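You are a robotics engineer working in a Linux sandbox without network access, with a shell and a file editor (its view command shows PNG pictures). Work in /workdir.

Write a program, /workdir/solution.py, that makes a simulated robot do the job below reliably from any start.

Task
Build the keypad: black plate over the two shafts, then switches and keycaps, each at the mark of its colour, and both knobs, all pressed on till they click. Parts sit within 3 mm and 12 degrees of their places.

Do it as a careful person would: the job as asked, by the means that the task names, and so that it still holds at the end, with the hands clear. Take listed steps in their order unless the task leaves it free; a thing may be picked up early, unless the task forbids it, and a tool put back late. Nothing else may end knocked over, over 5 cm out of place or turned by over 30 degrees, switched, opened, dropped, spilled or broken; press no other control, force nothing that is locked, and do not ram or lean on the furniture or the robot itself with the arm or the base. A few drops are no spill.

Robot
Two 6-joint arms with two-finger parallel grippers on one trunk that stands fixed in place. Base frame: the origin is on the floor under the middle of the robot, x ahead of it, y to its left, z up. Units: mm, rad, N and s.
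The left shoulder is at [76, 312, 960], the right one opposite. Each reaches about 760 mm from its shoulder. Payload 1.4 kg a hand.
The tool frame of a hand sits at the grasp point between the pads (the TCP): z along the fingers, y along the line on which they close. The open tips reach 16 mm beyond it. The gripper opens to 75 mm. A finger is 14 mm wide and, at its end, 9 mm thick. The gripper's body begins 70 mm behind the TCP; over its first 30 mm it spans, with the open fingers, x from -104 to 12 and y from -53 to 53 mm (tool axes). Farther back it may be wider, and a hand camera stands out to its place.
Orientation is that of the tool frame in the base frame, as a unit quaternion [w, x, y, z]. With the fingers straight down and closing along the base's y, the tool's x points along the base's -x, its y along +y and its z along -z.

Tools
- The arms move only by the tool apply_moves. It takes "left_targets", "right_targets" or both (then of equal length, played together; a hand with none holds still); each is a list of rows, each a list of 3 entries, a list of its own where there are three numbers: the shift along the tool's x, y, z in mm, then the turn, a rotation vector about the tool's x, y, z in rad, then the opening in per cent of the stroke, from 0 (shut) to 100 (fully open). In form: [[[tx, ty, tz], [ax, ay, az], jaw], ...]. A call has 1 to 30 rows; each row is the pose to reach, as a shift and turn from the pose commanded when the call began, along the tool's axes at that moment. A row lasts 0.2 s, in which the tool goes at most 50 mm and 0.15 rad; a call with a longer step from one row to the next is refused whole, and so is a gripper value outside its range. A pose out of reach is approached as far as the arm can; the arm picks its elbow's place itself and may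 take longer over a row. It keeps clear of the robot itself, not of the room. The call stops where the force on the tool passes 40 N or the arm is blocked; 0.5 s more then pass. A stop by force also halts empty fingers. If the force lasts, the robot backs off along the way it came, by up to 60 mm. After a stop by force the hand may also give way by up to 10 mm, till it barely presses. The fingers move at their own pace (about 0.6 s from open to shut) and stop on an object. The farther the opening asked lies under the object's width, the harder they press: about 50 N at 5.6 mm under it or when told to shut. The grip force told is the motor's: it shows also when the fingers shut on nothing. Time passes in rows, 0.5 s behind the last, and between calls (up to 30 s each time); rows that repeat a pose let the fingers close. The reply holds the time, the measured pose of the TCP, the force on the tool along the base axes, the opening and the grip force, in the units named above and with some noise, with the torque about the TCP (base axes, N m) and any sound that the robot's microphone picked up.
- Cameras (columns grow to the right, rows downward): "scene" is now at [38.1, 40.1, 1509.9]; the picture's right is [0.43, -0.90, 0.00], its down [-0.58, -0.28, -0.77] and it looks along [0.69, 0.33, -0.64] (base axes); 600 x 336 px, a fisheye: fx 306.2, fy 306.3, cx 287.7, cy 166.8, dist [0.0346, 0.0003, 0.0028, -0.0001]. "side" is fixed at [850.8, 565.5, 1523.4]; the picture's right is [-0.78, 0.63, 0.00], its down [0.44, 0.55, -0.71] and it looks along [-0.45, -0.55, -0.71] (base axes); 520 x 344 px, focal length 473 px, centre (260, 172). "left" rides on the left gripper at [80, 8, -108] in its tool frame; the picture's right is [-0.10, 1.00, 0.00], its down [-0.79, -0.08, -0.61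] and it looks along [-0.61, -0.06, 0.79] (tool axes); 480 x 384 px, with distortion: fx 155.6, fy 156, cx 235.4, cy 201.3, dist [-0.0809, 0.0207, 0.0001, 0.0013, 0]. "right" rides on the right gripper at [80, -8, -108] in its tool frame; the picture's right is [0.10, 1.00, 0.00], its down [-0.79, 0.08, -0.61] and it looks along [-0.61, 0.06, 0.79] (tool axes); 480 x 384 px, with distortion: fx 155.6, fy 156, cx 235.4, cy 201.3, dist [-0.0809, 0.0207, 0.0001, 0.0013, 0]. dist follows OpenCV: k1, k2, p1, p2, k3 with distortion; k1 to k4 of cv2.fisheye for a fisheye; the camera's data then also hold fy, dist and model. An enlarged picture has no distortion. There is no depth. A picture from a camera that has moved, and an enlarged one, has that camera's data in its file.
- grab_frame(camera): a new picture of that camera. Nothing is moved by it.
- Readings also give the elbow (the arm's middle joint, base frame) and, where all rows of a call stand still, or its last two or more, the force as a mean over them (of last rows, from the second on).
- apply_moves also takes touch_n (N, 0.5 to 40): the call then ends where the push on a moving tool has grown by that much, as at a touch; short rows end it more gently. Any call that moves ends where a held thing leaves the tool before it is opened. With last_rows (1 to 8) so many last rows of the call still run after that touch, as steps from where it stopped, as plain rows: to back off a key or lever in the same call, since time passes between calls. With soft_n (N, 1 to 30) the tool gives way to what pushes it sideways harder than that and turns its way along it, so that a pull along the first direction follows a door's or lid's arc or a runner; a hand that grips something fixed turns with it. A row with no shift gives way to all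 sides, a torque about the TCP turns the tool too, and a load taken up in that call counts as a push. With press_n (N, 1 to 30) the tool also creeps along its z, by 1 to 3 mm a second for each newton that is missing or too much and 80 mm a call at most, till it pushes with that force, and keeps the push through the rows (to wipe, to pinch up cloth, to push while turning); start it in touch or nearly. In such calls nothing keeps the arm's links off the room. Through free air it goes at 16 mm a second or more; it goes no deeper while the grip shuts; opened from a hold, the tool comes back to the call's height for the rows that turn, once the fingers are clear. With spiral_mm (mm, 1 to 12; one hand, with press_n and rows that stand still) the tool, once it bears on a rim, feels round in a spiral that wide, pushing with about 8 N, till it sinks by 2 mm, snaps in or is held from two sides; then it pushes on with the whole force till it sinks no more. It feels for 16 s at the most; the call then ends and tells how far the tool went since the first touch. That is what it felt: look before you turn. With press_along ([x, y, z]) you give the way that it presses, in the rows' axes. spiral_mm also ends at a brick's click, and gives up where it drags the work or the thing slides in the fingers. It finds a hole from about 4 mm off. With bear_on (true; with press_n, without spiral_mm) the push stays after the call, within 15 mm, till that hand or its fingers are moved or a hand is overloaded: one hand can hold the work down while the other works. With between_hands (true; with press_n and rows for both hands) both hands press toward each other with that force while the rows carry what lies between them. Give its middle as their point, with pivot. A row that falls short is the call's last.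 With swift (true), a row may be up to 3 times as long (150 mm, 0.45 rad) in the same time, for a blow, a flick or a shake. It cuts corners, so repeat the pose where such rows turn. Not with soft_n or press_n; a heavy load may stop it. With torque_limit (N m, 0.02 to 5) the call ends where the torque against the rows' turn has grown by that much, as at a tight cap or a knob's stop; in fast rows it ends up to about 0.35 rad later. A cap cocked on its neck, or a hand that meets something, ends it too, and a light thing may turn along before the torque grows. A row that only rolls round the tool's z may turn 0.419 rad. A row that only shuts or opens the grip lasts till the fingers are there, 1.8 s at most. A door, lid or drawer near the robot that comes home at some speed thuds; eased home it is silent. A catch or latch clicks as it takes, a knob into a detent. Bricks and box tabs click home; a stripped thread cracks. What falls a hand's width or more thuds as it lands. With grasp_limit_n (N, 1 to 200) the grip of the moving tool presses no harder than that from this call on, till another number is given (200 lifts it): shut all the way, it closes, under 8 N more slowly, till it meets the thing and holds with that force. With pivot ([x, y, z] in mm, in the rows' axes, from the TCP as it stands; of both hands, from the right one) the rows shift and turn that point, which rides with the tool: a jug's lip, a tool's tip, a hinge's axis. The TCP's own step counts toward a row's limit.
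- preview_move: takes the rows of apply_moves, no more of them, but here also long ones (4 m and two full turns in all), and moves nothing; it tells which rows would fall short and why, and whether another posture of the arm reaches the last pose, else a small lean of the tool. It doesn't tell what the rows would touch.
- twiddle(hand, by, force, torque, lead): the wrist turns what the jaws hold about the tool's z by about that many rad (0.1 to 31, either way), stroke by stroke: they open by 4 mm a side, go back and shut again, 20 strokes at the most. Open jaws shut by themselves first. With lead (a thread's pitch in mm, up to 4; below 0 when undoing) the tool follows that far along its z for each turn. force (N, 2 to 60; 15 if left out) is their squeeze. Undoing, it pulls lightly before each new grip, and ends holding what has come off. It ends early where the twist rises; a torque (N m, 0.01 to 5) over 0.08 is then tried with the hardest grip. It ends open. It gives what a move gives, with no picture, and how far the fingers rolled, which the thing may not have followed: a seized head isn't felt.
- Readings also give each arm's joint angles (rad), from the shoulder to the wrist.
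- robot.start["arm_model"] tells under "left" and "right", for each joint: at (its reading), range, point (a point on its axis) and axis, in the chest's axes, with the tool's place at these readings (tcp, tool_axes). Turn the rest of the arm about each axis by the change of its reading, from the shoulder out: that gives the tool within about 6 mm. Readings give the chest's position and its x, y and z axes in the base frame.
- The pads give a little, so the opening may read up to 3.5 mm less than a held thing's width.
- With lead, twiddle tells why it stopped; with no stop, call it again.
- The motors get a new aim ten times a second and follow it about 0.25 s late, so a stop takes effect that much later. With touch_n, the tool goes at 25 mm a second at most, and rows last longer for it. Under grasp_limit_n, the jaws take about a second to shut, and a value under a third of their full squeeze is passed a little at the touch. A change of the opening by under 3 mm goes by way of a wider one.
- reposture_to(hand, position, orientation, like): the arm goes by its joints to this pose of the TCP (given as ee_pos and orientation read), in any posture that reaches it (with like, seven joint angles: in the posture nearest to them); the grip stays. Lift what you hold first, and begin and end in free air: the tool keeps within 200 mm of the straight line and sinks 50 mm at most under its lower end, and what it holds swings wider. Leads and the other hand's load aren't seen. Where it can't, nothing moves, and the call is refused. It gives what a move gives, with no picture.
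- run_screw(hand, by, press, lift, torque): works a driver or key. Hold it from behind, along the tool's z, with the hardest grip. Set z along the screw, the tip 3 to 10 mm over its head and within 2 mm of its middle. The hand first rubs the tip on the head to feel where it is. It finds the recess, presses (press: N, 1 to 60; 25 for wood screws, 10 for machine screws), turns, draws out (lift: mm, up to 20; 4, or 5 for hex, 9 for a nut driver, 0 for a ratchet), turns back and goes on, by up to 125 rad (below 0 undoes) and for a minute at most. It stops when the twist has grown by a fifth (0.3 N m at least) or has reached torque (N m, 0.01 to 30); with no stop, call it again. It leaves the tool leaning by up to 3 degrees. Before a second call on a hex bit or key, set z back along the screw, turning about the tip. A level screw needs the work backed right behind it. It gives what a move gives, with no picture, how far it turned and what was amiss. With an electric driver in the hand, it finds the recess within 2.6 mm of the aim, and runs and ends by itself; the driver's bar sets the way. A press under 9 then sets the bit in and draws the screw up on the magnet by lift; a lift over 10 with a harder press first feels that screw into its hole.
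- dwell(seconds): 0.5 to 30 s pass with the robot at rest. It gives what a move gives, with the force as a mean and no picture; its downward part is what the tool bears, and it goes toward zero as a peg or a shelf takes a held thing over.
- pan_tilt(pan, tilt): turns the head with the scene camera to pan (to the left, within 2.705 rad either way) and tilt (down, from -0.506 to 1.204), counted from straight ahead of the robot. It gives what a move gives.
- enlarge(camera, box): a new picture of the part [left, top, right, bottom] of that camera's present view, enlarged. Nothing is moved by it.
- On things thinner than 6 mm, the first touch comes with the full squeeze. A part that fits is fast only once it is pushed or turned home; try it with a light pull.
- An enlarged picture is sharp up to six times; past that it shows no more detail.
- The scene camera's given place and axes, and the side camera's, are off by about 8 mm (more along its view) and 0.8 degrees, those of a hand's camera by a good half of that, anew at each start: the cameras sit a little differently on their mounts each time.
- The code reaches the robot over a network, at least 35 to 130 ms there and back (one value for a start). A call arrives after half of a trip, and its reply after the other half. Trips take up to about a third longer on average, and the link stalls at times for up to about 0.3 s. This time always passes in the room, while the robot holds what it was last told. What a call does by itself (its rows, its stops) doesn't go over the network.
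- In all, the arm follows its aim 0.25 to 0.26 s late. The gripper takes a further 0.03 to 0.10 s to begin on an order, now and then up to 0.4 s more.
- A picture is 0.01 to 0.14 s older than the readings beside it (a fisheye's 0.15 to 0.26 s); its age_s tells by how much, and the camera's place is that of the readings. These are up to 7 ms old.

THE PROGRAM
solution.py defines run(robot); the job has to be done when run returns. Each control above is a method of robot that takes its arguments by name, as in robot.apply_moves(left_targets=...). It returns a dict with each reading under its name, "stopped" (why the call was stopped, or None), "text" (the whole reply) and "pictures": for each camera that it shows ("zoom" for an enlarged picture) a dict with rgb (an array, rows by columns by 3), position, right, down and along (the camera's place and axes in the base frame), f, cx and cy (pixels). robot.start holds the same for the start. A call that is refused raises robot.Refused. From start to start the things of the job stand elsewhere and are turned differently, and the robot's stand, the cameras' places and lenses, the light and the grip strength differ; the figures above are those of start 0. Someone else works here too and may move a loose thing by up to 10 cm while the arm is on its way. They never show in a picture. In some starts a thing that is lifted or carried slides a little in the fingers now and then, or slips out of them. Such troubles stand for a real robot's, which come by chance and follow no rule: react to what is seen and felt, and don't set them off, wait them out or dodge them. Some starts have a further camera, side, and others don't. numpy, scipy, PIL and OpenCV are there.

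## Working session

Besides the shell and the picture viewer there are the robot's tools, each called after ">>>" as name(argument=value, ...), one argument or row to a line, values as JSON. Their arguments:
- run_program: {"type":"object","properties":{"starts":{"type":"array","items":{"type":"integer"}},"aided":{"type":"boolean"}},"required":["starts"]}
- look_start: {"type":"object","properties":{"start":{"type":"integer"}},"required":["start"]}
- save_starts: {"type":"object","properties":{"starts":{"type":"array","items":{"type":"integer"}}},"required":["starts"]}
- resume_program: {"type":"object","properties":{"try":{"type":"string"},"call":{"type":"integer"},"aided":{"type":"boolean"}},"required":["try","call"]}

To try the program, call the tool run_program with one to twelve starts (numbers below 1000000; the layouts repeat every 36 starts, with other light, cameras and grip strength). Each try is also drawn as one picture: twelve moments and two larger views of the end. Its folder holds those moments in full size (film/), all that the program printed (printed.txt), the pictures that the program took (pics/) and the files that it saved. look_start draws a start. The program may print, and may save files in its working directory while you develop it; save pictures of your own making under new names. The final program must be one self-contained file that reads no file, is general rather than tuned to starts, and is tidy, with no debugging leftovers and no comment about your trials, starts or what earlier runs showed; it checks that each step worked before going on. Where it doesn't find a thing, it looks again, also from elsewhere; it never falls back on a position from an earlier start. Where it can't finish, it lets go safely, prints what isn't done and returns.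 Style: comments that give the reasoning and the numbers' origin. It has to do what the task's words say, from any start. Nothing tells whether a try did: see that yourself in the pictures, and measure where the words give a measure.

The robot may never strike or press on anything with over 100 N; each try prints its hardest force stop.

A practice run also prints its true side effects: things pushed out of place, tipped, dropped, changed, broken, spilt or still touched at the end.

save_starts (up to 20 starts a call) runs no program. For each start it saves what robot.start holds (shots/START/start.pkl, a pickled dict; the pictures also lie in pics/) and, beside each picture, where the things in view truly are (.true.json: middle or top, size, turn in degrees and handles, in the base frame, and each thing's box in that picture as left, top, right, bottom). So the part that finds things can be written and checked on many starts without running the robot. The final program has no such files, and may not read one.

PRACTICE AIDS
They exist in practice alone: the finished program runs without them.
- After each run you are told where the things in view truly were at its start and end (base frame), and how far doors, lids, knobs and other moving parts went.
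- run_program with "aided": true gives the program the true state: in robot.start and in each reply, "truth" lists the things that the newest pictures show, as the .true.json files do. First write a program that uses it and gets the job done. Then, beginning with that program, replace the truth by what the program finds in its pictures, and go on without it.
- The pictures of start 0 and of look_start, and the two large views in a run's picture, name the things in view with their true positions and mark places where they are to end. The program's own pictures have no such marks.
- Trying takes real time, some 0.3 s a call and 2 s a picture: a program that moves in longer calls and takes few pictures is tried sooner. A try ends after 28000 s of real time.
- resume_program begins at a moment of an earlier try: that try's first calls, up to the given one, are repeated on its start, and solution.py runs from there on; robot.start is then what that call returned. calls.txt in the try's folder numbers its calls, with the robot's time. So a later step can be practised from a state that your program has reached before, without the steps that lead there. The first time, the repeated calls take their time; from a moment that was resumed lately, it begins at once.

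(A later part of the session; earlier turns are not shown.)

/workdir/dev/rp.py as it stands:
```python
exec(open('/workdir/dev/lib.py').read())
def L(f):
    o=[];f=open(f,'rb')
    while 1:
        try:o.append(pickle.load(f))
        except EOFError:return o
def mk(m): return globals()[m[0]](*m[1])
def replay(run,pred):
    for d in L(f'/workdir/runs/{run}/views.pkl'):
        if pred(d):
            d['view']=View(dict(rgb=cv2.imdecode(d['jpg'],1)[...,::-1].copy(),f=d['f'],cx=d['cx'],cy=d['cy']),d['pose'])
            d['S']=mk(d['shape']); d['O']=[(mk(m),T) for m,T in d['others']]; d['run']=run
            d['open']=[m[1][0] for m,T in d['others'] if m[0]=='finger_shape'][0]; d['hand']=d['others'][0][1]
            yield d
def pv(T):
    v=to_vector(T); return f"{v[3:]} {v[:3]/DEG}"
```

```bash
cd /workdir; sed -n 1,330p src/h_work.py
```

```text
# ------------------------------------------------------------------ the work

def surround(shape, pose, margin):
    return carry(pose, box_corners(shape.corners.min(0) - margin, shape.corners.max(0) + margin))


class Load:
    """A part in a hand."""

    def __init__(self, arm, part, held):
        self.arm, self.part = arm, part
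        # Its pose in the tool frame: as last seen, and as it was gripped.
        self.held = self.gripped = held
        self.clicks = arm.clicks

    @property
    def pose(self):
        return self.arm.pose @ self.held

    @property
    def clicked(self):
        return self.arm.clicks > self.clicks

    @property
    def lost(self):
        # The pads give by up to 3.5 mm.
        return self.arm.opening < self.part.width - 4

    def hand_for(self, pose):
        return pose @ inverse(self.held)

    def offsets(self, place):
        """Of the part's middle, or of the plate's two holes, from where they belong."""
        points = [(x, 0, 0) for x in (SHAFT_X if self.part.kind == "plate" else (0,))]
        return carry(self.pose, points) - carry(place, points)

    def stands(self, higher):
        """It is known to be this much higher than it was seen, so it is that much nearer the camera."""
        sight = (self.pose @ shift(z=self.part.middle) - self.arm.pose @ self.arm.mount)[:3, 3]
        self.held = self.gripped = inverse(self.arm.pose) @ shift(*sight * higher / sight[2]) @ self.pose
        log("  bias", sight * higher / sight[2])  # DBG

    def astray(self, place):
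        return np.linalg.norm(self.offsets(place)[:, :2], axis=1).max()


class Builder:
    def __init__(self, robot):
        self.robot = robot
        self.arms = [Arm(robot, "left"), Arm(robot, "right")]
        self.bench = None
        self.head_error = np.eye(4)
        self.stale = True
        self.busy = set(self.arms)
        self.load = None
        self.failures = []

    # -------------------------------------------------------------- getting about

    def park(self, arm):
        """Out to the side and high, where it hides nothing and is in no one's way."""
        if arm in self.busy:
            goal = hand_pose((135, 580 * arm.side, arm.root[2] + 90), 75 * DEG * arm.side, 5 * DEG)
            self.travel(arm, goal)
            self.busy.remove(arm)

    def travel(self, arm, goal, jaw=None):
        """Up, across and down. Across it goes with the TCP 95 mm over the table, which clears
        the case and the clutter, or higher where one end or the robot's beam calls for it."""
        for other in self.arms:
            if other is not arm and self.bench:
                self.park(other)
        self.busy.add(arm)
        start, goal = arm.pose, arm.within_reach(goal)
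        height = max(start[2, 3], goal[2, 3], self.bench.level + 95 if self.bench else 0)
        points = hand_points(arm.STROKE)
        if self.load and self.load.arm is arm:
            points = np.vstack([points, carry(self.load.held, self.load.part.shape.corners)])
        while True:
            rise, fall = (arm.within_reach(shift(z=height - pose[2, 3]) @ pose) for pose in (start, goal))
            across = arm.swing(rise, fall)
            if min(box_distance(carry(pose, points), *BEAM).min() for pose in across) > 15:
                break
            height += 20
        if height > start[2, 3] + 5:
            arm.line(rise, 20)
        if not any(arm.follow([*arm.swing(arm.pose, fall), fall], jaw) for _ in range(3)):
            raise Setback(f"the {arm.hand} arm does not get across")
        if height > goal[2, 3] + 5:
            arm.line(goal, 25)

    # -------------------------------------------------------------- looking

    def overview(self, pan):
        for arm in self.arms:
            self.park(arm)
        # At this tilt the picture holds all that the arms can reach; six boxes tile that part.
        call = self.arms[0].call
        call(self.robot.pan_tilt, pan=pan, tilt=1.1)
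        view = join([call(self.robot.enlarge, camera="scene", box=[x, y, x + 160, y + 120])["pictures"]["zoom"]
                     for y in (40, 165) for x in (48, 208, 368)])
        view.pose = self.head_error @ view.pose
        return view

    def vantages(self):
        """Views from the hands, along the front of the beam and then farther out."""
        middle = self.bench.case[1, 3] if self.bench else 0
        for x, arm in itertools.product((270, 430), sorted(self.arms, key=lambda arm: -arm.side * middle)):
            for side in (1, -1):
                height = self.bench.level + 170 if self.bench else arm.root[2]
                self.travel(arm, hand_pose((x, arm.root[1] + 60 * side, height), 75 * DEG * side, 0), Arm.STROKE)
                yield arm, arm.look(carry(arm.pose, box_corners((-80, -150, 170), (150, 150, 170))))

    def begin(self):
        """Finds the case, and through it the table's height and the errors of head and arm."""
        orders = list(itertools.permutations(COLOURS))
        # A table's top lies some 200 mm under the shoulders; the marks' spacing tells just where.
        guess = self.arms[0].root[2] - 200
        for pan in (0.0, 0.5, -0.5):
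            view = self.overview(pan)
            if found := find_case(view, guess, orders):
                break
        else:
            view = None
            found = next(filter(None, (find_case(sight, guess, orders, [arm.fingers()], lean=0.1)
                                       for arm, sight in self.vantages())), None)
        if not found:
            raise Setback("the case is nowhere to be seen")
        bench = self.bench = Bench(*found)
        seen = bench.case
        self.calibrate(min(self.arms, key=lambda arm: np.linalg.norm(arm.root - seen[:3, 3])), 15)
        bench.level = bench.case[2, 3] - CASE_HEIGHT
        # The head's picture is off by up to 3 cm; if by more, the case has been moved since.
        if view and distance(seen, bench.case) < 35:
            self.head_error = bench.case @ inverse(seen)
            view.pose = self.head_error @ view.pose
            self.survey(view)

    def survey(self, view=None):
        bench = self.bench
        view = view or self.overview(0.0)
        found = find_case(view, bench.case[2, 3], [bench.order], fitted=bench.placed)
        if found and distance(found[0], bench.case) > 10:
            bench.case = upright((*found[0][:2, 3], bench.case[2, 3]), yaw_of(found[0]))
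        loose = [part for part in bench.parts if not part.placed and not (self.load and self.load.part is part)]
        for part in loose:
            part.pose = None
        bench.identify(view, loose, [], 0.3)
        bench.map_clutter(view)
        self.stale = False
        show_map(bench, view)  # DBG

    def find(self, part):
        views = self.vantages()
        while part.pose is None:
            arm, view = next(views, (None, None))
            if not view:
                raise Setback(f"the {part.name} is nowhere to be seen")
            self.bench.identify(view, [part], [arm.fingers()], 0.55)

    def in_the_way(self, arm):
        carried = [(self.load.part.shape, self.load.pose)] if self.load else []
        return [arm.fingers(), *carried]

    def see_case(self, arm, lean=0.015):
        """Measures the case from the hand as it stands, and returns the view."""
        bench = self.bench
        shape, guess = case_shape(bench.order), level_off(bench.case)
        others = self.in_the_way(arm) + bench.scenery()[1:]
        for margin in (12 if arm.calibrated else 35, 120, 12):
            view = arm.look(surround(shape, guess, margin))
            if margin < 100:
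                pose, share = fit_case(view, bench.order, guess, others, lean)
                log("case", pv(pose), share, sketch(view, shape, pose, others), dump("case", view, shape, guess, others))  # DBG
                if share > (0.6 if arm.calibrated and distance(pose, guess) < 6 else 0.8):
                    bench.case = pose
                    return view
            found = find_case(view, guess[2, 3], [bench.order], self.in_the_way(arm), bench.placed, lean)
            log("case lost", found and pv(found[0]))  # DBG
            if found:
                guess = level_off(found[0])
        raise Setback("the case is not where it was")

    def see_part(self, arm, part, guess, spread, reaches, others):
        view = arm.look(surround(part.shape, guess, 5))
        others = [arm.fingers(), *others]
        pose, share = track(part.shape, guess, [view], others, spread, reaches)
        log("part", part.name, pv(pose), "moved", pv(inverse(guess) @ pose), share, sketch(view, part.shape, pose, others), dump(part.name, view, part.shape, guess, others))  # DBG
        return pose, share, view

    # -------------------------------------------------------------- calibration

    def calibrate(self, arm, doubt):
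        """The camera sits some 5 mm off its given place, and the wrist's joints read up to 6 degrees
        wrong. The fingertips show the first. The case shows the second: it stands level, and in one
        place (known to doubt mm), from whichever side it is seen."""
        bench, known = self.bench, level_off(self.bench.case)
        middle = carry(known, (0, -7, 0))
        outward = unit((middle - arm.root) * (1, 1, 0))
        sights, tips = [], (0, np.eye(4))
        for turned, tilt in ((0, 10), (0, 38), (-60, 10), (60, 10), (-30, 35), (30, 35)):
            heading = np.arctan2(outward[1], outward[0]) + turned * DEG
            poses = (hand_pose(middle + (90 + 0.5 * back) * UP - back * outward, heading, tilt * DEG)
                     for back in range(0, 400, 20))
            pose = next((pose for pose in poses if arm.strain(pose) < 1), None)
            if pose is None or unit(carry(inverse(pose @ arm.mount), middle))[2] < np.cos(42 * DEG):
                continue
            self.travel(arm, pose, Arm.STROKE)
            if tips[0] < 0.95:
                tips = max(tips, arm.see_fingertips(), key=lambda fit: fit[0])
                arm.mount = tips[1] if tips[0] > 0.6 else arm.mount
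            try:
                view = self.see_case(arm, 0.1)
            except Setback:
                continue
            sights.append((arm.read, inverse(view.pose) @ bench.case))
            bench.case, tweak, misfit = arm.fit_offsets(sights, known, doubt)
        if not sights or tips[0] < 0.6 or misfit > 5:
            arm.offsets, bench.case = np.zeros(6), known
            raise Setback(f"the {arm.hand} arm's views of the case do not agree")
        arm.mount = tweak @ arm.mount
        # Two arms still disagree by up to 15 mm on where the case is, so the second goes by the first.
        if any(other.calibrated for other in self.arms) and distance(bench.case, known) < 20:
            arm.displace((known - bench.case)[:3, 3])
            log("displace", (known - bench.case)[:3, 3])  # DBG
            bench.case = upright(known[:3, 3], yaw_of(bench.case))
        arm.calibrated = True

    # -------------------------------------------------------------- taking a part

    def spot(self, arm, part):
        """Finds the part from above: where it was, or else anywhere within 12 cm of that."""
        bench = self.bench
        others = [arm.fingers(), *bench.scenery(part)]
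        for margin in (30, 120):
            view = arm.look(surround(part.shape, part.pose, margin))
            seen = [(share - distance(pose, part.pose) / 400, pose)
                    for share, pose in bench.sightings(view, part, others) if share > 0.55
                    and all(distance(pose, other) > 13 for _, other in bench.scenery(part)[1:] if part.kind != "plate")]
            if seen:
                pose = max(seen, key=lambda sighting: sighting[0])[1]
                log("spot", part.name, pv(pose), "off", pose[:3, 3] - part.pose[:3, 3], [round(s[0], 2) for s in seen], sketch(view, part.shape, pose, others, sc=1))  # DBG
                return part.nearest(level_off(pose), part.pose), view
            log("not spotted", part.name, [(round(q, 2), pv(T)) for q, T in bench.sightings(view, part, others)], sketch(view, part.shape, part.pose, others, sc=1))  # DBG
        bench.mistakes.append((part.name, part.pose))
        raise Setback(f"the {part.name} is not where it was seen")

    def take(self, arm, part, hand):
        """Takes the part with the hand so placed; False if the part turns out to be elsewhere."""
        part.pose = part.nearest(part.pose, turn("z", heading_of(hand)))
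        grip = inverse(part.pose) @ hand
        across = abs(carry(inverse(grip), part.shape.corners)[:, 1])
        opening = (part.width if part.kind == "knob" else 2 * across.max()) + TAKE_GAP
        self.travel(arm, shift(z=65) @ hand, opening)
        pose, above = self.spot(arm, part)
        moved = distance(pose, part.pose) > 15 or abs(yaw_of(inverse(pose) @ part.pose)) > 15 * DEG
        part.pose = pose
        if moved or arm.strain(pose @ grip) == np.inf:
            return False
        self.straddle(arm, part, grip, above)
        arm.grip(0)
        if not part.width - 4 < arm.opening < opening - TAKE_GAP + 2.5:
            arm.grip(opening)
            raise Setback(f"the fingers missed the {part.name}")
        # Closing, they push the part to the middle, and turn it square if it nearly was.
        nip = shift(grip[0, 3] * (part.kind == "plate"), 0, part.middle)
        held = inverse(arm.pose) @ part.pose @ nip
        askew = wrap(np.arctan2(-held[1, 0], held[1, 1]), 2 * np.pi / part.turns)
        held = shift(y=-held[1, 3]) @ held @ turn("z", askew * (abs(askew) < SKEW / 2)) @ inverse(nip)
        self.load, part.pose = Load(arm, part, held), None
        log("held0", pv(held))  # DBG
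        return True

    def straddle(self, arm, part, grip, above):
        """Lowers the open fingers round the part, in stages with a look after each: the arm misses
        its aim by a few per cent of a move."""
        spotted = part.pose

        def standing_on(level):
            point = above.at_height(carry(spotted, (0, 0, part.middle)), level + part.middle)
            return upright(point - part.middle * UP, yaw_of(spotted))

        def error(guess, spread):
            others = self.bench.scenery(part)
            # Behind the case it may be hidden; then the last sight of it has to do.
            if in_sight(carry(part.pose, part.shape.corners), (arm.pose @ arm.mount)[:3, 3], others).mean() > 0.35:
                pose, share, _ = self.see_part(arm, part, guess, (0.01, 0.01, 0.1, *spread), (5, 3, 1.5, 0.6), others)
                if share < 0.3:
                    raise Setback(f"the {part.name} was lost from sight")
                part.pose = part.nearest(level_off(pose), part.pose)
            log("  take error", (inverse(upright(arm.pose[:3, 3], yaw_of(arm.pose))) @ part.pose @ grip)[:3, 3])  # DBG
            return (inverse(upright(arm.pose[:3, 3], yaw_of(arm.pose))) @ part.pose @ grip)[:3, 3]

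        # Keycaps and knobs mirror the wood, so that their size tells their distance to 4 mm only.
        # The fingertips feel for the table, on which the line of sight then places them.
        by_touch = part.kind in ("keycap", "knob")
        guess, spread = spotted, (3, 3, 3)
        if spotted[2, 3] < self.bench.level + (10 if by_touch else -8):
            part.pose = guess = standing_on(self.bench.level)
            spread = (3, 3, 1)
        for height in (22, 15, 15):
            arm.line(arm.within_reach(shift(z=height) @ part.pose @ grip, 4), 10)
            if abs(error(guess, spread)[1]) < 2.5:
                break
        if by_touch:
            arm.line(arm.within_reach(shift(z=4 - part.low) @ part.pose @ grip, 4), 5)
            touch = arm.feel(shift(z=-part.low) @ part.pose @ grip)
            level = carry(touch, [(PAD_HALF, 0, PAD_END), (-PAD_HALF, 0, PAD_END)])[:, 2].min()
            log("  felt", level, "seen", spotted[2, 3], "bench", self.bench.level)  # DBG
            part.pose = guess = standing_on(level)
            spread = (1.5, 1.5, 0.2)
        # A switch must be held clear of the plate that it sinks into; a knob is high enough for more.
        bounds = np.array([1.8, 2.0, {"keycap": 1.5, "knob": 2.5}.get(part.kind, 1.0)])
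        for attempt in range(7):
            if attempt == 3:
                # The joints may be stuck against so small a correction.
                arm.line(arm.within_reach(shift(z=10) @ part.pose @ grip, 4), 5)
            if attempt or part.kind != "keycap":
                arm.line(arm.within_reach(part.pose @ grip, 4), 5)
            if (abs(error(guess, spread)) < bounds * min(1 + 0.25 * attempt, 2)).all():
                return
        raise Setback(f"the fingers do not get round the {part.name}")

    def see_load(self):
        """Measures the part in the fingers. Its distance is known best from how it was gripped,
        unless it has slid."""
        load = self.load
        arm, part = load.arm, load.part
```

```bash
cd /workdir; sed -n 330,630p src/h_work.py; cat dev/dbg.py
```

```text
        arm, part = load.arm, load.part
        if load.lost:
            raise Setback(f"the {part.name} slipped out")
        roll, play = {"plate": (0.1, 1.5), "switch": (0.01, 1.5), "keycap": (0.01, 0.5), "knob": (0.01, 0.5)}[part.kind]
        guess, others = arm.pose @ load.gripped, self.bench.scenery()
        pose, share, view = self.see_part(arm, part, guess, (roll, 0.03, 0.02, 1.5, 0.5, play), (2.5, 1.2, 0.6), others)
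        moved = to_vector(inverse(guess) @ pose)
        if share < 0.5 or np.linalg.norm(moved[3:]) > 2.5 or abs(moved[1]) > 4 * DEG:
            # Between the pads it can only shift and pitch. A knob's top tells little of its distance.
            spread = (roll, 0.1, 0.02, 2, 0.5, 0.5 if part.kind == "knob" else 2)
            nip = carry(inverse(load.gripped), (0, 0, PAD_END - 4))[0]
            starts = [guess @ shift(nip + x) @ turn("y", pitch * DEG) @ shift(-nip)
                      for x in (-5, 0, 5) for pitch in (-14, -7, 0, 7, 14)]
            slid, better = max((track(part.shape, start, [view], [arm.fingers(), *others], spread, (4, 2, 1, 0.6))
                                for start in starts), key=lambda fit: fit[1])
            log("  slid?", pv(inverse(pose) @ slid), better)  # DBG
            if better > max(share + 0.05, 0.7) and TILTS[0] < tilt_of(inverse(slid) @ arm.pose) < TILTS[-2]:
                pose, share, load.gripped = slid, better, inverse(arm.pose) @ slid
        if share < 0.45:
            raise Setback(f"the {part.name} sits badly in the fingers")
        load.held = inverse(arm.pose) @ pose

    def let_go(self, gap):
        arm, part = self.load.arm, self.load.part
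        part.pose = level_off(self.load.pose)
        arm.grip(arm.opening + gap + 1)
        self.load = None
        arm.line(arm.within_reach(shift(z=35) @ arm.pose), 10)

    def put_down(self):
        arm, part = self.load.arm, self.load.part
        cost, hand = Planner(self.bench, self.arms, part, self.failures).lay_down(arm, self.load.held)
        if cost == np.inf:
            raise Setback(f"there is no free place for the {part.name}")
        self.travel(arm, shift(z=25) @ hand)
        arm.line(shift(z=6) @ hand, 8)
        arm.feel(hand)
        self.let_go(TAKE_GAP)

    # -------------------------------------------------------------- fitting a part

    def bring(self, seat):
        """Carries the held part over its seat, and after the case if that has been moved."""
        load, bench = self.load, self.bench
        arm, part = load.arm, load.part
        for _ in range(3):
            before = bench.case
            self.travel(arm, load.hand_for(shift(z=part.entry + 32) @ before @ seat))
            try:
                self.see_case(arm)
                if distance(bench.case, before) < 12:
                    return seat
                self.stale = True
            except Setback:
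                self.survey()
            planner = Planner(bench, self.arms, part, self.failures)
            cost, seat = planner.seat_for(arm, inverse(load.held))
            if cost > planner.best_seat(*planner.best_fitter())[0] + RELAY:
                raise Setback(f"the case has been moved, and the {part.name} needs another grip")
        raise Setback("the case cannot be made out from the hand")

    def see_seat(self, seat):
        """The held part's seat in the base frame. A switch goes by its hole in the plate, which
        has 1 mm of play."""
        arm, bench = self.load.arm, self.bench
        view = self.see_case(arm)
        if self.load.part.kind != "switch":
            return bench.case @ seat
        others = [*self.in_the_way(arm), *bench.fitted()[1:]]
        plate, share = track(bench.plate.shape, bench.case, [view], others,
                             (0.001, 0.001, 0.01, 0.7, 0.7, 0.05), (2, 1, 0.6))
        log("  plate", pv(inverse(bench.case) @ plate), share)  # DBG
        if share < 0.4 and len(bench.placed) == 1:
            bench.plate.home = False
            raise Setback("the plate has been moved")
        return (plate if share > 0.5 else bench.case) @ seat

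    def hover(self, seat, place, rim, heights, bound):
        """Steers the held part to just over the rim of its seat, looking after each move.
        Gives the seat's pose, or None if the part is not in line with it."""
        load = self.load
        for attempt in range(4):
            for height in heights:
                load.arm.line(load.hand_for(shift(z=rim + height) @ place), 4)
                place = self.see_seat(seat)
                log("  MISS", load.part.name, pv(shift(z=-rim) @ inverse(place) @ load.pose))  # DBG
                # Already in: pulling it out again might lift the case.
                if load.clicked or load.offsets(place)[:, 2].max() < rim - 2.5:
                    return place
            if load.astray(place) < bound * (1 + 0.3 * attempt):
                return place
        return None

    def try_seat(self, seat, rim, heights, bound):
        """Lines the part up and dabs it at its seat till it goes in. Gives how high over it it stays."""
        load = self.load
        place = self.hover(seat, self.see_seat(seat), rim, heights, bound)
        if place is None:
            return np.inf
        # Half of the error that is left is chance, so half is corrected.
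        lead = (load.pose - place)[:2, 3] / 2
        for dab in range(4):
            # 3 N is enough for the part to go in, and too little to wrench it if it has missed.
            # It lifts off again only when the aim is 15 mm over the rim.
            if not load.clicked:
                load.arm.press(load.hand_for(shift(*lead, -2) @ place), 3, dab and rim + 17)
            if load.clicked:
                self.see_case(load.arm); log("  ON", load.part.name, pv(inverse(self.bench.case @ seat) @ load.pose))  # DBG
                return 0.0
            place = self.see_seat(seat)
            log("  TOUCH", load.part.name, pv(inverse(place) @ load.pose))  # DBG
            high = (load.pose - place)[2, 3]
            if load.part.kind == "knob" and 2 < abs(high - rim) < rim / 2:
                load.stands(rim - high)
            if abs(high - rim) > min(rim / 2, 5) or load.astray(place) > 6:
                break
            # Friction makes one dab land within 0.5 mm of the last, so the miss can be led.
            lead -= 0.8 * (load.pose - place)[:2, 3]
        return high

    def insert(self, seat):
        """Brings the held part to its seat and pushes it on; lets go only once it is on."""
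        load, bench = self.load, self.bench
        arm, part = load.arm, load.part
        seat = self.bring(seat)
        # One camera is least sure along its line of sight, so later tries aim nearer and farther.
        for ahead in (0, 0, 1.2, -1.2, 2.4, -2.4):
            arm.line(load.hand_for(shift(z=part.entry + 14) @ bench.case @ seat), 8)
            self.see_load()
            # Fingertips that stand out under the plate meet the case before it does.
            floor = -min(0, carry(inverse(load.held), hand_points(arm.opening))[:, 2].min()) * (part.kind == "plate")
            high = self.try_seat(seat @ shift(ahead), part.entry, (7, 2.5), 1.2)
            if high > (part.entry + floor) / 2:
                continue
            if part.kind == "plate":
                # On the shafts it has 2 mm of play, but over their collars, 4.5 mm high, only 1.
                for _ in range(4):
                    if high > floor + 2.5 or high > 2.5 and load.astray(bench.case @ seat) > 0.9:
                        high = self.try_seat(seat, max(COLLAR, floor), (2,), 0.7)
            else:
                # The catches take up to 10 N, and the joints' friction may eat 5.
                for force in (10, 16):
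                    if not load.clicked:
                        arm.press(load.hand_for(shift(z=-2) @ bench.case @ seat), force)
                        self.see_case(arm); log("  ON2", part.name, pv(inverse(bench.case @ seat) @ load.pose), load.clicked)  # DBG
                if part.kind == "keycap" and not load.clicked:
                    # So it is not over the stem but on it, 3 mm high.
                    load.stands(np.clip(3 - high, 0, 3))
                    continue
            return self.leave()
        raise Setback(f"the {part.name} does not go on")

    @property
    def unheard(self):
        """How many clicks are missing: each part but the plate clicks once as it catches."""
        placed = sum(part.kind != "plate" for part in self.bench.placed)
        return max(0, placed - sum(arm.clicks for arm in self.arms))

    def leave(self):
        """Lets go of the part in its seat. It is home if it has clicked and is seen there."""
        arm, part = self.load.arm, self.load.part
        arm.ease()
        part.placed = True
        # Between two keycaps there is room for a finger and 1 mm more.
        narrow = part.kind == "keycap" and abs(arm.pose[:3, 1] @ self.bench.case[:3, 0]) > 0.7
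        self.let_go(LEAVE_GAP - 1.9 * narrow)
        part.home = part.kind != "plate" and not self.unheard and self.see_seated(arm, part) is not None

    def see_seated(self, arm, part):
        """How high the part's top stands over where it belongs; None if it is not there at all."""
        bench = self.bench
        self.see_case(arm)
        place, others = bench.case @ part.seat, bench.scenery(part)
        pose, share, view = self.see_part(arm, part, place, (0.02, 0.02, 0.02, 1, 1, 2), (5, 3, 1.5, 0.6), others)
        error, bare = inverse(place) @ pose, False
        if part.kind == "keycap":
            # A bare switch has the same colour and much of the same outline, so that is tried too.
            switch = bench.switch_under(part)
            others = [arm.fingers(), *(other for other in others if other[0] is not switch.shape)]
            bare = track(switch.shape, bench.case @ switch.seat, [view], others,
                         (0.02, 0.02, 0.02, 1, 1, 1), (1.5, 0.6))[1] > 0.7
        log("  CHECK", part.name, pv(error), share, bare, self.unheard, true_of(part))  # DBG
        if share < 0.35 or bare or np.hypot(*error[:2, 3]) > 3.5:
            return None
        return carry(error, part.shape.corners)[:, 2].max() - part.top

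    def finish(self, part):
        """Presses on a part in its seat with shut fingers, till no click is missing."""
        bench = self.bench
        arm, hand = Planner(bench, [arm for arm in self.arms if arm.calibrated], part, self.failures).best_presser()
        log("plan press", part.name, arm.hand, tilt_of(hand) / DEG, heading_of(hand) / DEG)  # DBG
        relative = inverse(level_off(bench.case)) @ hand
        self.travel(arm, shift(z=30) @ hand, 0)
        # A catch takes up to 13 N as read, and the joints' friction may hide as much as 5 N.
        for force in (10, None) if part.kind == "plate" else (13, 22, None):
            high = self.see_seated(arm, part)
            if high is None:
                part.placed, part.pose = False, None
                raise Setback(f"the {part.name} is not in its place")
            part.home = part.kind != "plate" and not self.unheard
            if part.home or not force:
                break
            hand = shift(z=max(high - 1, 0)) @ level_off(bench.case) @ relative
            arm.line(shift(z=8) @ hand, 8)
            arm.line(shift(z=3) @ hand, 3)
            arm.press(shift(z=-2) @ hand, force)
            arm.ease()
            arm.line(arm.within_reach(shift(z=30) @ hand), 10)
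        # The plate has no catch: it is home if it lies flat now. So is a part whose click went unheard.
        part.home = part.home or high < 2.5
        if not part.home:
            raise Setback(f"the {part.name} stands proud of its seat")

    # -------------------------------------------------------------- the whole job

    def fit(self, part):
        if self.stale or part.pose is None and not part.placed:
            self.survey()
        if part.placed:
            return self.finish(part)
        self.find(part)
        for _ in range(8):
            arm, hand, seat = Planner(self.bench, self.arms, part, self.failures).plan()
            if not arm.calibrated:
                self.calibrate(arm, 5)
            elif self.take(arm, part, hand):
                if seat is not None:
                    return self.insert(seat)
                self.put_down()
        raise Setback(f"the {part.name} does not come within reach")

    def recover(self):
        """Empties a hand that a setback has left holding something."""
        load = self.load
        if not load:
            return
        if load.lost:
            self.load = None
        elif load.clicked:
            self.leave()
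        else:
            self.survey()
            self.put_down()

    def ready(self, part):
        """Whether what lies under the part is on."""
        if part.kind == "keycap":
            return self.bench.switch_under(part).home
        return part.kind == "plate" or self.bench.plate.home

    def attempt(self, step, *arguments):
        """Runs a step. After a setback the table has to be looked at anew, and the hand's pose
        is one to avoid."""
        try:
            step(*arguments)
            return True
        except Setback as setback:
            log("SETBACK", str(setback))  # DBG
            print(f"Setback: {setback}.")
            self.stale = True
            self.failures += [(arm, arm.pose) for arm in self.busy]
            return False

    def fit_all(self):
        """Takes the parts in their order, and gives each six tries."""
        tries = dict.fromkeys(self.bench.parts, 6)
        while part := next((part for part in tries if tries[part] and not part.home and self.ready(part)), None):
            tries[part] -= 1
            if self.attempt(self.recover) and not part.home:
                self.attempt(self.fit, part)

    def build(self):
        if any(self.attempt(self.begin) for _ in range(3)):
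            self.fit_all()
            # If a click is missing, something may have come loose. A push on a keycap goes
            # through to its switch.
            for part in self.bench.placed:
                part.home &= not (self.unheard and part.kind in ("keycap", "knob"))
            self.fit_all()

    def wind_up(self):
        """Leaves the hands empty and clear of the work, and tells what is not done."""
        if not any(self.attempt(self.recover) for _ in range(3)) and self.load:
            self.attempt(self.let_go, TAKE_GAP)
        for arm in self.arms:
            any(self.attempt(self.park, arm) for _ in range(2))
        left = [part.name for part in self.bench.parts if not part.home] if self.bench else ["all of the keypad"]
        print(f"Not done: {', '.join(left)}." if left else "The keypad is built.")


def run(robot):
    builder = Builder(robot)
    builder.build()
    builder.wind_up()


import pickle, time
np.set_printoptions(precision=2, suppress=True, linewidth=200)
_count = {"n": 0, "img": 0}
def log(*a, end="\n"):
    if not a[0].startswith("     miss") and _count.get("open"): print(file=open("log.txt", "a"))
    _count["open"] = end == ""
    a = [round(float(x), 2) if isinstance(x, (float, np.floating)) else x for x in a]
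    print(*a, end=end, file=open("log.txt", "a"))
def remarks(r):
    print(r["text"], "\n", file=open("texts.txt", "a"))
    ex = {a: b for a, b in r.items() if not any(a.endswith(e) for e in ("_pos", "orientation", "_force", "torque", "width", "angles", "elbow", "position", "axes", "tilt", "truth", "pictures", "text", "clock", "mean force", "z of")) and b is not None}
    return f"t={r['clock']} " + (str(ex) if ex else "")
def pv(T):
    v = to_vector(T); return f"{v[3:]} {v[:3] / DEG}"
def sketch(view, shape, pose, others=(), txt="", sc=1):
    im = cv2.resize(view.rgb.clip(0, 255).astype(np.uint8)[..., ::-1], None, fx=sc, fy=sc, interpolation=cv2.INTER_CUBIC); im = (255 * (im / 255) ** .75).astype(np.uint8)
    P, N, S, D = find_edges(shape, pose, view, others, .7)
    W = carry(pose, P); m = ((W - view.eye) * N).sum(1)
    for w, n, mm, d in zip(W, N, m, D):
        u = (view.pixels(w) + .5) * sc; cv2.circle(im, tuple(u.astype(int).tolist()), 1, (255, 255, 0), -1)
        if d > .3:
            u = (view.pixels(w - n * mm) + .5) * sc; cv2.circle(im, tuple(u.astype(int).tolist()), 1, (255, 0, 255) if abs(mm) > .3 else (0, 255, 0), -1)
    cv2.putText(im, txt, (2, 14), 0, .55, (255, 255, 255), 1)
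    _count["img"] += 1
    cv2.imwrite("fit_%03d.jpg" % _count["img"], im)
    return _count["img"]
def keep(name, x):
    with open(name + ".pkl", "ab") as f: pickle.dump(x, f)
def show_map(bench, view):
    im = view.rgb.clip(0, 255).astype(np.uint8)[..., ::-1].copy()
    m = bench.clutter[1] < -1.5; im[m] = im[m] // 2 + np.array([100, 0, 100], np.uint8)
    for p in bench.parts:
        if p.pose is not None and not p.home:
            u = view.pixels(p.pose[:3, 3]).astype(int).tolist(); cv2.putText(im, p.name, (u[0] + 12, u[1]), 0, .6, (255, 255, 255), 1); cv2.circle(im, tuple(u), 2, (0, 255, 255), -1)
    _count["img"] += 1
    cv2.imwrite("fit_%03d.jpg" % _count["img"], im[100:, 100:-100]); log("map", _count["img"])

def _named(make):
    def made(*a):
        shape = make(*a); shape.made = (make.__name__, a); return shape
    return made
case_shape, plate_shape, switch_shape, keycap_shape, knob_shape, finger_shape = map(_named, (case_shape, plate_shape, switch_shape, keycap_shape, knob_shape, finger_shape))
_view_init = View.__init__
def _init(self, picture, pose):
    _view_init(self, picture, pose); self.picture = picture
View.__init__ = _init
def dump(name, view, shape, guess, others):
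    p = view.picture
    keep("views", dict(n=_count["img"], name=name, jpg=cv2.imencode(".jpg", p["rgb"][..., ::-1], [1, 97, cv2.IMWRITE_JPEG_SAMPLING_FACTOR, cv2.IMWRITE_JPEG_SAMPLING_FACTOR_444])[1], f=p["f"], cx=p["cx"], cy=p["cy"], pose=view.pose, shape=shape.made, guess=guess, others=[(s.made, T) for s, T in others]))
    return ""

def note_truth(reply):
    if reply.get("truth"): _count.setdefault("truth", {}).update({t["name"] + (str(round(t["centre"][1] / 60)) if "knob" in t["name"] else ""): t for t in reply["truth"]})
def true_of(part):
    return " ".join(f"T{[int(v) for v in t['centre']]}t{t.get('tilt')}" for n, t in _count.get("truth", {}).items() if all(w in t["name"].split() for w in part.name.split()) and n != "plate rest" and (part.kind != "switch" or "plate" not in n))
```

```bash
cd /workdir; cat dev/t32.py; cat dev/t30.py; cat dev/t29.py; cat dev/t19.py; cat dev/t27.py; cat dev/ed.py; ls runs
```

```text
exec(open('/workdir/dev/rp.py').read())
class Rb: pass
D=pickle.load(open('/tmp/cal.pkl','rb'))
rb=Rb(); rb.start=pickle.load(open('shots/0/start.pkl','rb')); arms={h:Arm(rb,h) for h in('left','right')}
def models(a):
    def keep(read,x):
        P=a.offset(read,x[:6]); P[:3,3]=read[:3,3]; return P
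    def wrist(read,x):
        P=a.offset(read,x[:6]); P[:3,3]=a.offset(read,np.r_[x[:3],0,0,0])[:3,3]; return P
    return dict(A=lambda r,x:a.offset(r,x[:6]), B=lambda r,x:shift(*x[6:9])@a.offset(r,x[:6]), D=lambda r,x:a.offset(r,x[:6])@shift(*x[6:9]),
        E=keep, W=wrist, WB=lambda r,x:shift(*x[6:9])@wrist(r,x), WT=lambda r,x:wrist(r,x)@shift(*x[6:9]), T=lambda r,x:a.offset(r,np.r_[x[:3],0,0,0])@from_vector(np.r_[x[3:6],x[6:9]]))
for (run,h),R in D.items():
    a=arms[h]; seen=[]; R2=[]
    for r in R:
        if r['kind']=='case' and r['after']>6 and run[:3]!='029': continue
        if all(np.linalg.norm((r['read']-q['read'])[:3]*[100,100,100,1])>15 for q in R2): R2.append(r)
    if len(R2)<10: continue
    o=f'{run} {h[0]} {len(R2)}'
    for name,f in models(a).items():
        def res(x):
            E=[]
            for r in R2:
                P=f(r['read'],x)@from_vector(np.r_[x[9:12],0,0,0])@r['inhand'] if False else f(r['read'],x)@r['inhand']
                e=(P-r['true'])[:3,3]; rot=to_vector(inverse(r['true'])@P)[:3]/DEG*np.array([1,1,.3]) if r['kind']=='case' else np.zeros(3)
                E.append(np.r_[e,rot*3])
            return np.array(E)
        sol=least_squares(lambda x:np.r_[res(x).ravel(),x/np.r_[[.05]*6,30,30,30]],np.zeros(9),x_scale=np.r_[[.01]*6,3,3,3],loss='soft_l1',f_scale=3)
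        E=res(sol.x); o+=f' | {name} {np.sqrt((E[:,:3]**2).sum(1).mean()):.1f}/{np.sqrt((E[:,3:5]**2).sum(1).mean())/3:.2f}'
        if name in('B',): ob=f'{sol.x[:6]/DEG} {sol.x[6:]}'
    print(o,ob,flush=True)
import re,sys,glob,numpy as np
sys.path.insert(0,'dev'); from kin import truth
np.set_printoptions(precision=1,suppress=True,linewidth=200)
for r in sorted(sum((glob.glob(f'runs/{a}*') for a in sys.argv[1:]),[])):
    s=int(r.split('start')[1])%36; c=[t for t in truth(s) if t['name']=='keypad case'][0]; a=np.radians(c['yaw'])
    C=np.array([*(np.array(c['centre'][:2])+7*np.array([-np.sin(a),np.cos(a)])),780])
    try: L=open(r+'/log.txt').read().split('\n')
    except: continue
    groups=[];last=-99;hand=None
    for i,l in enumerate(L):
        if l.startswith('  call'): hand=l.split()[1]
        if l.startswith('cal '):
            v=[np.array(x.split(),float) for x in re.findall(r'\[(.*?)\]',l)]
            if i-last>14: groups.append([])
            groups[-1].append((hand,v)); last=i
    print(r[5:].ljust(13),' | '.join(f"{g[-1][0][0]} n{len(g)} first{g[0][1][1]-C} last{g[-1][1][1]-C} {g[-1][1][0]}" for g in groups))
exec(open('/workdir/dev/rp.py').read())
import sys
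def hs(c):
    h=cv2.cvtColor(np.float32(c).reshape(1,1,3)/255,cv2.COLOR_RGB2HSV).ravel(); return '%3.0f/%.2f'%((h[0]+60)%360-60,h[1])
for run in sorted(sum((glob.glob(f'runs/{a}*') for a in sys.argv[1:]),[])):
    run=run[5:]; rows={}
    if not os.path.exists(f'runs/{run}/views.pkl'): continue
    for d in replay(run,lambda d:d['name']=='case' and d['n']%3==0):
        v=d['view']; order=d['shape'][1][0]; T,sh=fit_case(v,order,d['guess'],d['O']) if d['n']<40 else (d['guess'],1)
        if sh<.8: continue
        side='L' if (inverse(d['hand'])@v.pose)[1,3]>0 else 'R'
        def col(P):
            P=carry(T,P); ok=v.shows(P,3)&in_sight(P,v.eye,d['O'])
            return np.median(v.colours(v.pixels(P[ok])),0) if ok.sum()>2 else np.full(3,np.nan)
        white=col([(x,-30,0) for x in (-90,-80,-70,-62,62,70,80,90)])
        mk_=lambda c: col([(SOCKET_X[order.index(c)]+x,MARK_Y+y,0) for x in(-4,0,4) for y in (-2,2)])
        hsv=cv2.cvtColor(v.rgb/255,cv2.COLOR_RGB2HSV); m=(hsv[...,0]>15)&(hsv[...,0]<55)&(hsv[...,1]>.5)
        wood=np.median(v.rgb[m],0); h95=np.percentile(hsv[...,0][m],90)
        rows.setdefault(side,[]).append(np.r_[white,wood,mk_('yellow'),mk_('red'),h95])
    for s,r in rows.items():
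        r=np.array(r); W=r[:,:3]/r[:,1:2]; g=np.nanmedian(W,0); m=np.nanmedian(r,0)
        print(run,s,len(r),'white',m[:3].round(),g,'sd',np.nanstd(W,0)[[0,2]],'wood',hs(m[3:6]),'p90 %.0f'%m[12],'yel',hs(m[6:9]),'red',hs(m[9:12]),'| bal wood',hs(m[3:6]/g),'yel',hs(m[6:9]/g),'red',hs(m[9:12]/g))
exec(open('/workdir/dev/lib.py').read())
import sys,time; sys.path.insert(0,'dev'); from kin import truth
msgs=[]
def log(*a,**k): msgs.append(a)
def pv(T): return 'lean%.0f'%(np.arcsin(T[2,1])/DEG)
class Rb: pass
Arm.allowed=lambda *a:True
for s in map(int,sys.argv[1:]) if sys.argv[1:] else range(36):
    rb=Rb(); rb.start=pickle.load(open(f'shots/{s}/start.pkl','rb')); arms=[Arm(rb,'left'),Arm(rb,'right')]
    T=truth(s); c=[t for t in T if t['name']=='keypad case'][0]
    b=Bench(upright([*c['centre'][:2],780],c['yaw']*DEG)@shift(0,7),COLOURS); used=[]
    for p in b.parts:
        t=[t for t in T if all(w in t['name'].split() for w in p.name.split()) and t['name']!='plate rest' and t not in used and (p.kind!='switch' or 'plate' not in t['name'])][0]; used.append(t)
        p.pose=upright([*t['centre'][:2],t['foot_top_z'][0]],t['yaw']*DEG)
    b.rest=b.plate.pose; b.ground=np.array([b.case[:2,3],*[p.pose[:2,3] for p in b.parts]],np.float32)
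    o='%2d '%s; t0=time.time()
    for p in b.parts:
        o+=' '+p.kind[:2]+':'
        try:
            for k in range(3):
                pl=Planner(b,arms,p,[]); arm,hand,seat=pl.plan(); m=msgs[-1]
                o+='%s%d'%(arm.hand[0].upper(),round(tilt_of(hand)/DEG))
                sl=arm.solve(hand)[1]; o+='s%.0f'%sl if sl<17 else ''
                if seat is not None:
                    sl=arm.solve(b.case@seat@inverse(p.nearest(p.pose,turn('z',heading_of(hand))))@hand)[1]; o+='S%.0f'%sl if sl<17 else ''
                    if p.kind=='plate': o+='[%s %.0f %.1f]'%(m[7].strip(),m[8],m[9])
                    o+=('|' if abs(np.sin(yaw_of(seat)))>.7 and p.kind!='knob' else '')+('(%.0f)'%m[4] if m[4]>2.5 else ''); break
                held=inverse(hand)@p.pose; p.pose=pl.lay_down(arm,held)[1]@held; o+=('(%.0f)'%m[4] if m[4]>3 else '')+'>'
        except Setback as e: o+='FAIL'
        p.home=p.placed=True
    print(o,'%.0fs'%(time.time()-t0),flush=True)
import re,sys,glob,numpy as np
np.set_printoptions(precision=1,suppress=True,linewidth=200)
runs=sorted(sum((glob.glob(f'runs/{a}*') for a in sys.argv[1:]),[]))
for r in runs:
    print('==',r); cur=None; out=''
    for l in open(r+'/log.txt'):
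        m=re.match(r'\s+(TOUCH|ON2|ON|MISS) ([a-z ]+?) \[(.*?)\]',l)
        if l.startswith('plan') : 
            if out: print(out)
            out=' '.join(l.split()[1:5])[:26]+': '; last=None
        if m:
            v=np.array(m[3].split(),float)
            if m[1]=='MISS': last='M'; continue
            if m[1]=='TOUCH': out+=(' |' if last=='M' else ' ')+('%.1f,%.1f,%.0f'%tuple(v) if last=='M' or v[2]<3 else '.')
            else: out+=' %s %.1f,%.1f,%.1f'%(m[1],*v)
            last='T'
    print(out)
def sub(f,a,b,n=1):
    f='/workdir/src/'+[x for x in __import__('os').listdir('/workdir/src') if x.startswith(f)][0] if len(f)==1 else f
    s=open(f).read(); assert s.count(a)>=1,(f,a); assert n==0 or s.count(a)==1,('many',f,a)
    open(f,'w').write(s.replace(a,b))
def between(f,a,b,new):
    "replace from the start of a up to (not including) b"
    f='/workdir/src/'+[x for x in __import__('os').listdir('/workdir/src') if x.startswith(f)][0]
    s=open(f).read(); i=s.index(a); j=s.index(b,i+1) if b else len(s)
    open(f,'w').write(s[:i]+new+s[j:])
002_start1
004_start0
005_start3
006_start17
006_start3
006_start33
007_start3
008_start3
009_start3
010_start3
011_start3
012_start3
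013_start3
014_start13
014_start2
015_start115
015_start153
015_start190
015_start230
015_start271
015_start311
015_start349
015_start36
015_start389
015_start431
015_start456
015_start74
016_start3
017_start3
018_start33
018_start34
018_start4
018_start5
018_start6
018_start7
019_start33
019_start34
019_start5
019_start6
020_start5
021_start0
021_start2
021_start34
021_start6
022_start2
022_start34
022_start6
023_start0
023_start2
023_start24
023_start6
024_start0
025_start0
026_start0
027_start0
028_start0
029_start45
029_start47
029_start48
029_start61
029_start63
029_start65
```

```bash
cd /workdir; timeout 500 python3 dev/t32.py 2>&1 | tail -40; python3 dev/t30.py 2>&1 | tail -50
```

```text
023_start6 l 27 | A 3.8/0.23 | B 2.3/0.25 | D 3.5/0.27 | E 8.7/0.40 | W 6.0/0.14 | WB 4.9/0.16 | WT 3.5/0.26 | T 3.7/1.01 [-0.55  0.17 -0.15  2.97  1.55 -3.63] [10.74  1.45 -1.7 ]
023_start24 l 33 | A 3.0/0.37 | B 2.4/0.28 | D 3.0/0.32 | E 8.1/0.42 | W 3.2/0.26 | WB 2.8/0.26 | WT 3.1/0.27 | T 3.3/1.09 [ 0.04  0.99 -0.23  1.56  1.86 -0.56] [ 3.74 -3.4   4.01]
023_start0 l 29 | A 2.7/0.25 | B 1.9/0.18 | D 2.5/0.21 | E 5.2/0.25 | W 3.2/0.14 | WB 2.8/0.14 | WT 2.7/0.13 | T 2.7/0.46 [ 0.28  0.79 -0.69  1.5   0.27  2.89] [ 3.63 -3.62  1.61]
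029_start47 r 35 | A 2.7/0.43 | B 1.9/0.33 | D 2.5/0.36 | E 10.7/0.46 | W 3.0/0.32 | WB 2.8/0.30 | WT 2.8/0.32 | T 3.0/0.62 [-0.81  0.47 -0.75  3.58  1.31  4.6 ] [ 9.97 -4.04 -2.7 ]
029_start47 l 15 | A 2.2/0.27 | B 1.8/0.23 | D 2.1/0.25 | E 3.3/0.26 | W 2.1/0.25 | WB 1.8/0.23 | WT 1.8/0.22 | T 2.2/0.71 [-0.55  0.6   0.86 -0.64  1.65  1.68] [ 2.83 -1.21  7.49]
029_start63 l 46 | A 2.6/0.45 | B 1.5/0.18 | D 2.5/0.32 | E 3.8/0.30 | W 1.7/0.17 | WB 1.4/0.16 | WT 1.5/0.16 | T 2.6/0.92 [-0.27  0.19 -0.04 -2.23  0.9  -1.15] [-9.52  0.88  1.65]
029_start63 r 11 | A 4.0/0.22 | B 1.8/0.23 | D 2.7/0.26 | E 5.6/0.69 | W 3.7/0.25 | WB 2.9/0.24 | WT 2.7/0.29 | T 3.6/1.16 [-0.28  0.85 -1.28 -3.3   1.48 -5.04] [-17.53  -2.56   1.78]
029_start45 r 24 | A 1.7/0.30 | B 1.3/0.28 | D 1.7/0.29 | E 2.9/0.33 | W 2.4/0.28 | WB 2.2/0.28 | WT 1.5/0.29 | T 1.6/0.50 [-0.   -0.13  0.39 -0.97 -0.55  3.99] [-3.   -2.54  0.18]
029_start45 l 33 | A 2.4/0.35 | B 1.8/0.34 | D 2.4/0.36 | E 7.1/0.49 | W 3.2/0.34 | WB 2.8/0.36 | WT 2.4/0.34 | T 2.8/1.24 [-0.49  0.63  0.14 -2.27  1.36  1.64] [-6.57 -1.83  3.79]
029_start48 r 30 | A 1.7/0.22 | B 1.6/0.20 | D 1.7/0.21 | E 2.8/0.21 | W 1.6/0.20 | WB 1.6/0.20 | WT 1.5/0.20 | T 1.5/0.30 [-0.28  0.35 -0.47  0.05 -0.61 -1.08] [-3.15  3.07 -1.51]
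029_start48 l 18 | A 1.9/0.32 | B 1.7/0.29 | D 1.7/0.30 | E 4.0/0.42 | W 2.1/0.29 | WB 1.8/0.29 | WT 1.7/0.29 | T 1.8/0.35 [-0.22  0.93 -0.25  0.73  0.47 -1.43] [3.24 1.82 5.36]
029_start65 r 34 | A 1.9/0.24 | B 1.4/0.19 | D 1.7/0.25 | E 2.1/0.20 | W 1.8/0.20 | WB 1.7/0.20 | WT 1.5/0.18 | T 1.6/0.64 [ 0.13 -0.2  -0.06 -0.83 -1.13  3.12] [-4.69 -0.8  -1.07]
029_start65 l 16 | A 2.9/0.42 | B 2.1/0.37 | D 2.8/0.36 | E 8.3/0.49 | W 2.7/0.34 | WB 1.9/0.35 | WT 2.5/0.33 | T 2.8/0.60 [-0.64  1.04  1.02 -0.01  1.15  1.71] [ 9.42 -0.36  8.3 ]
```

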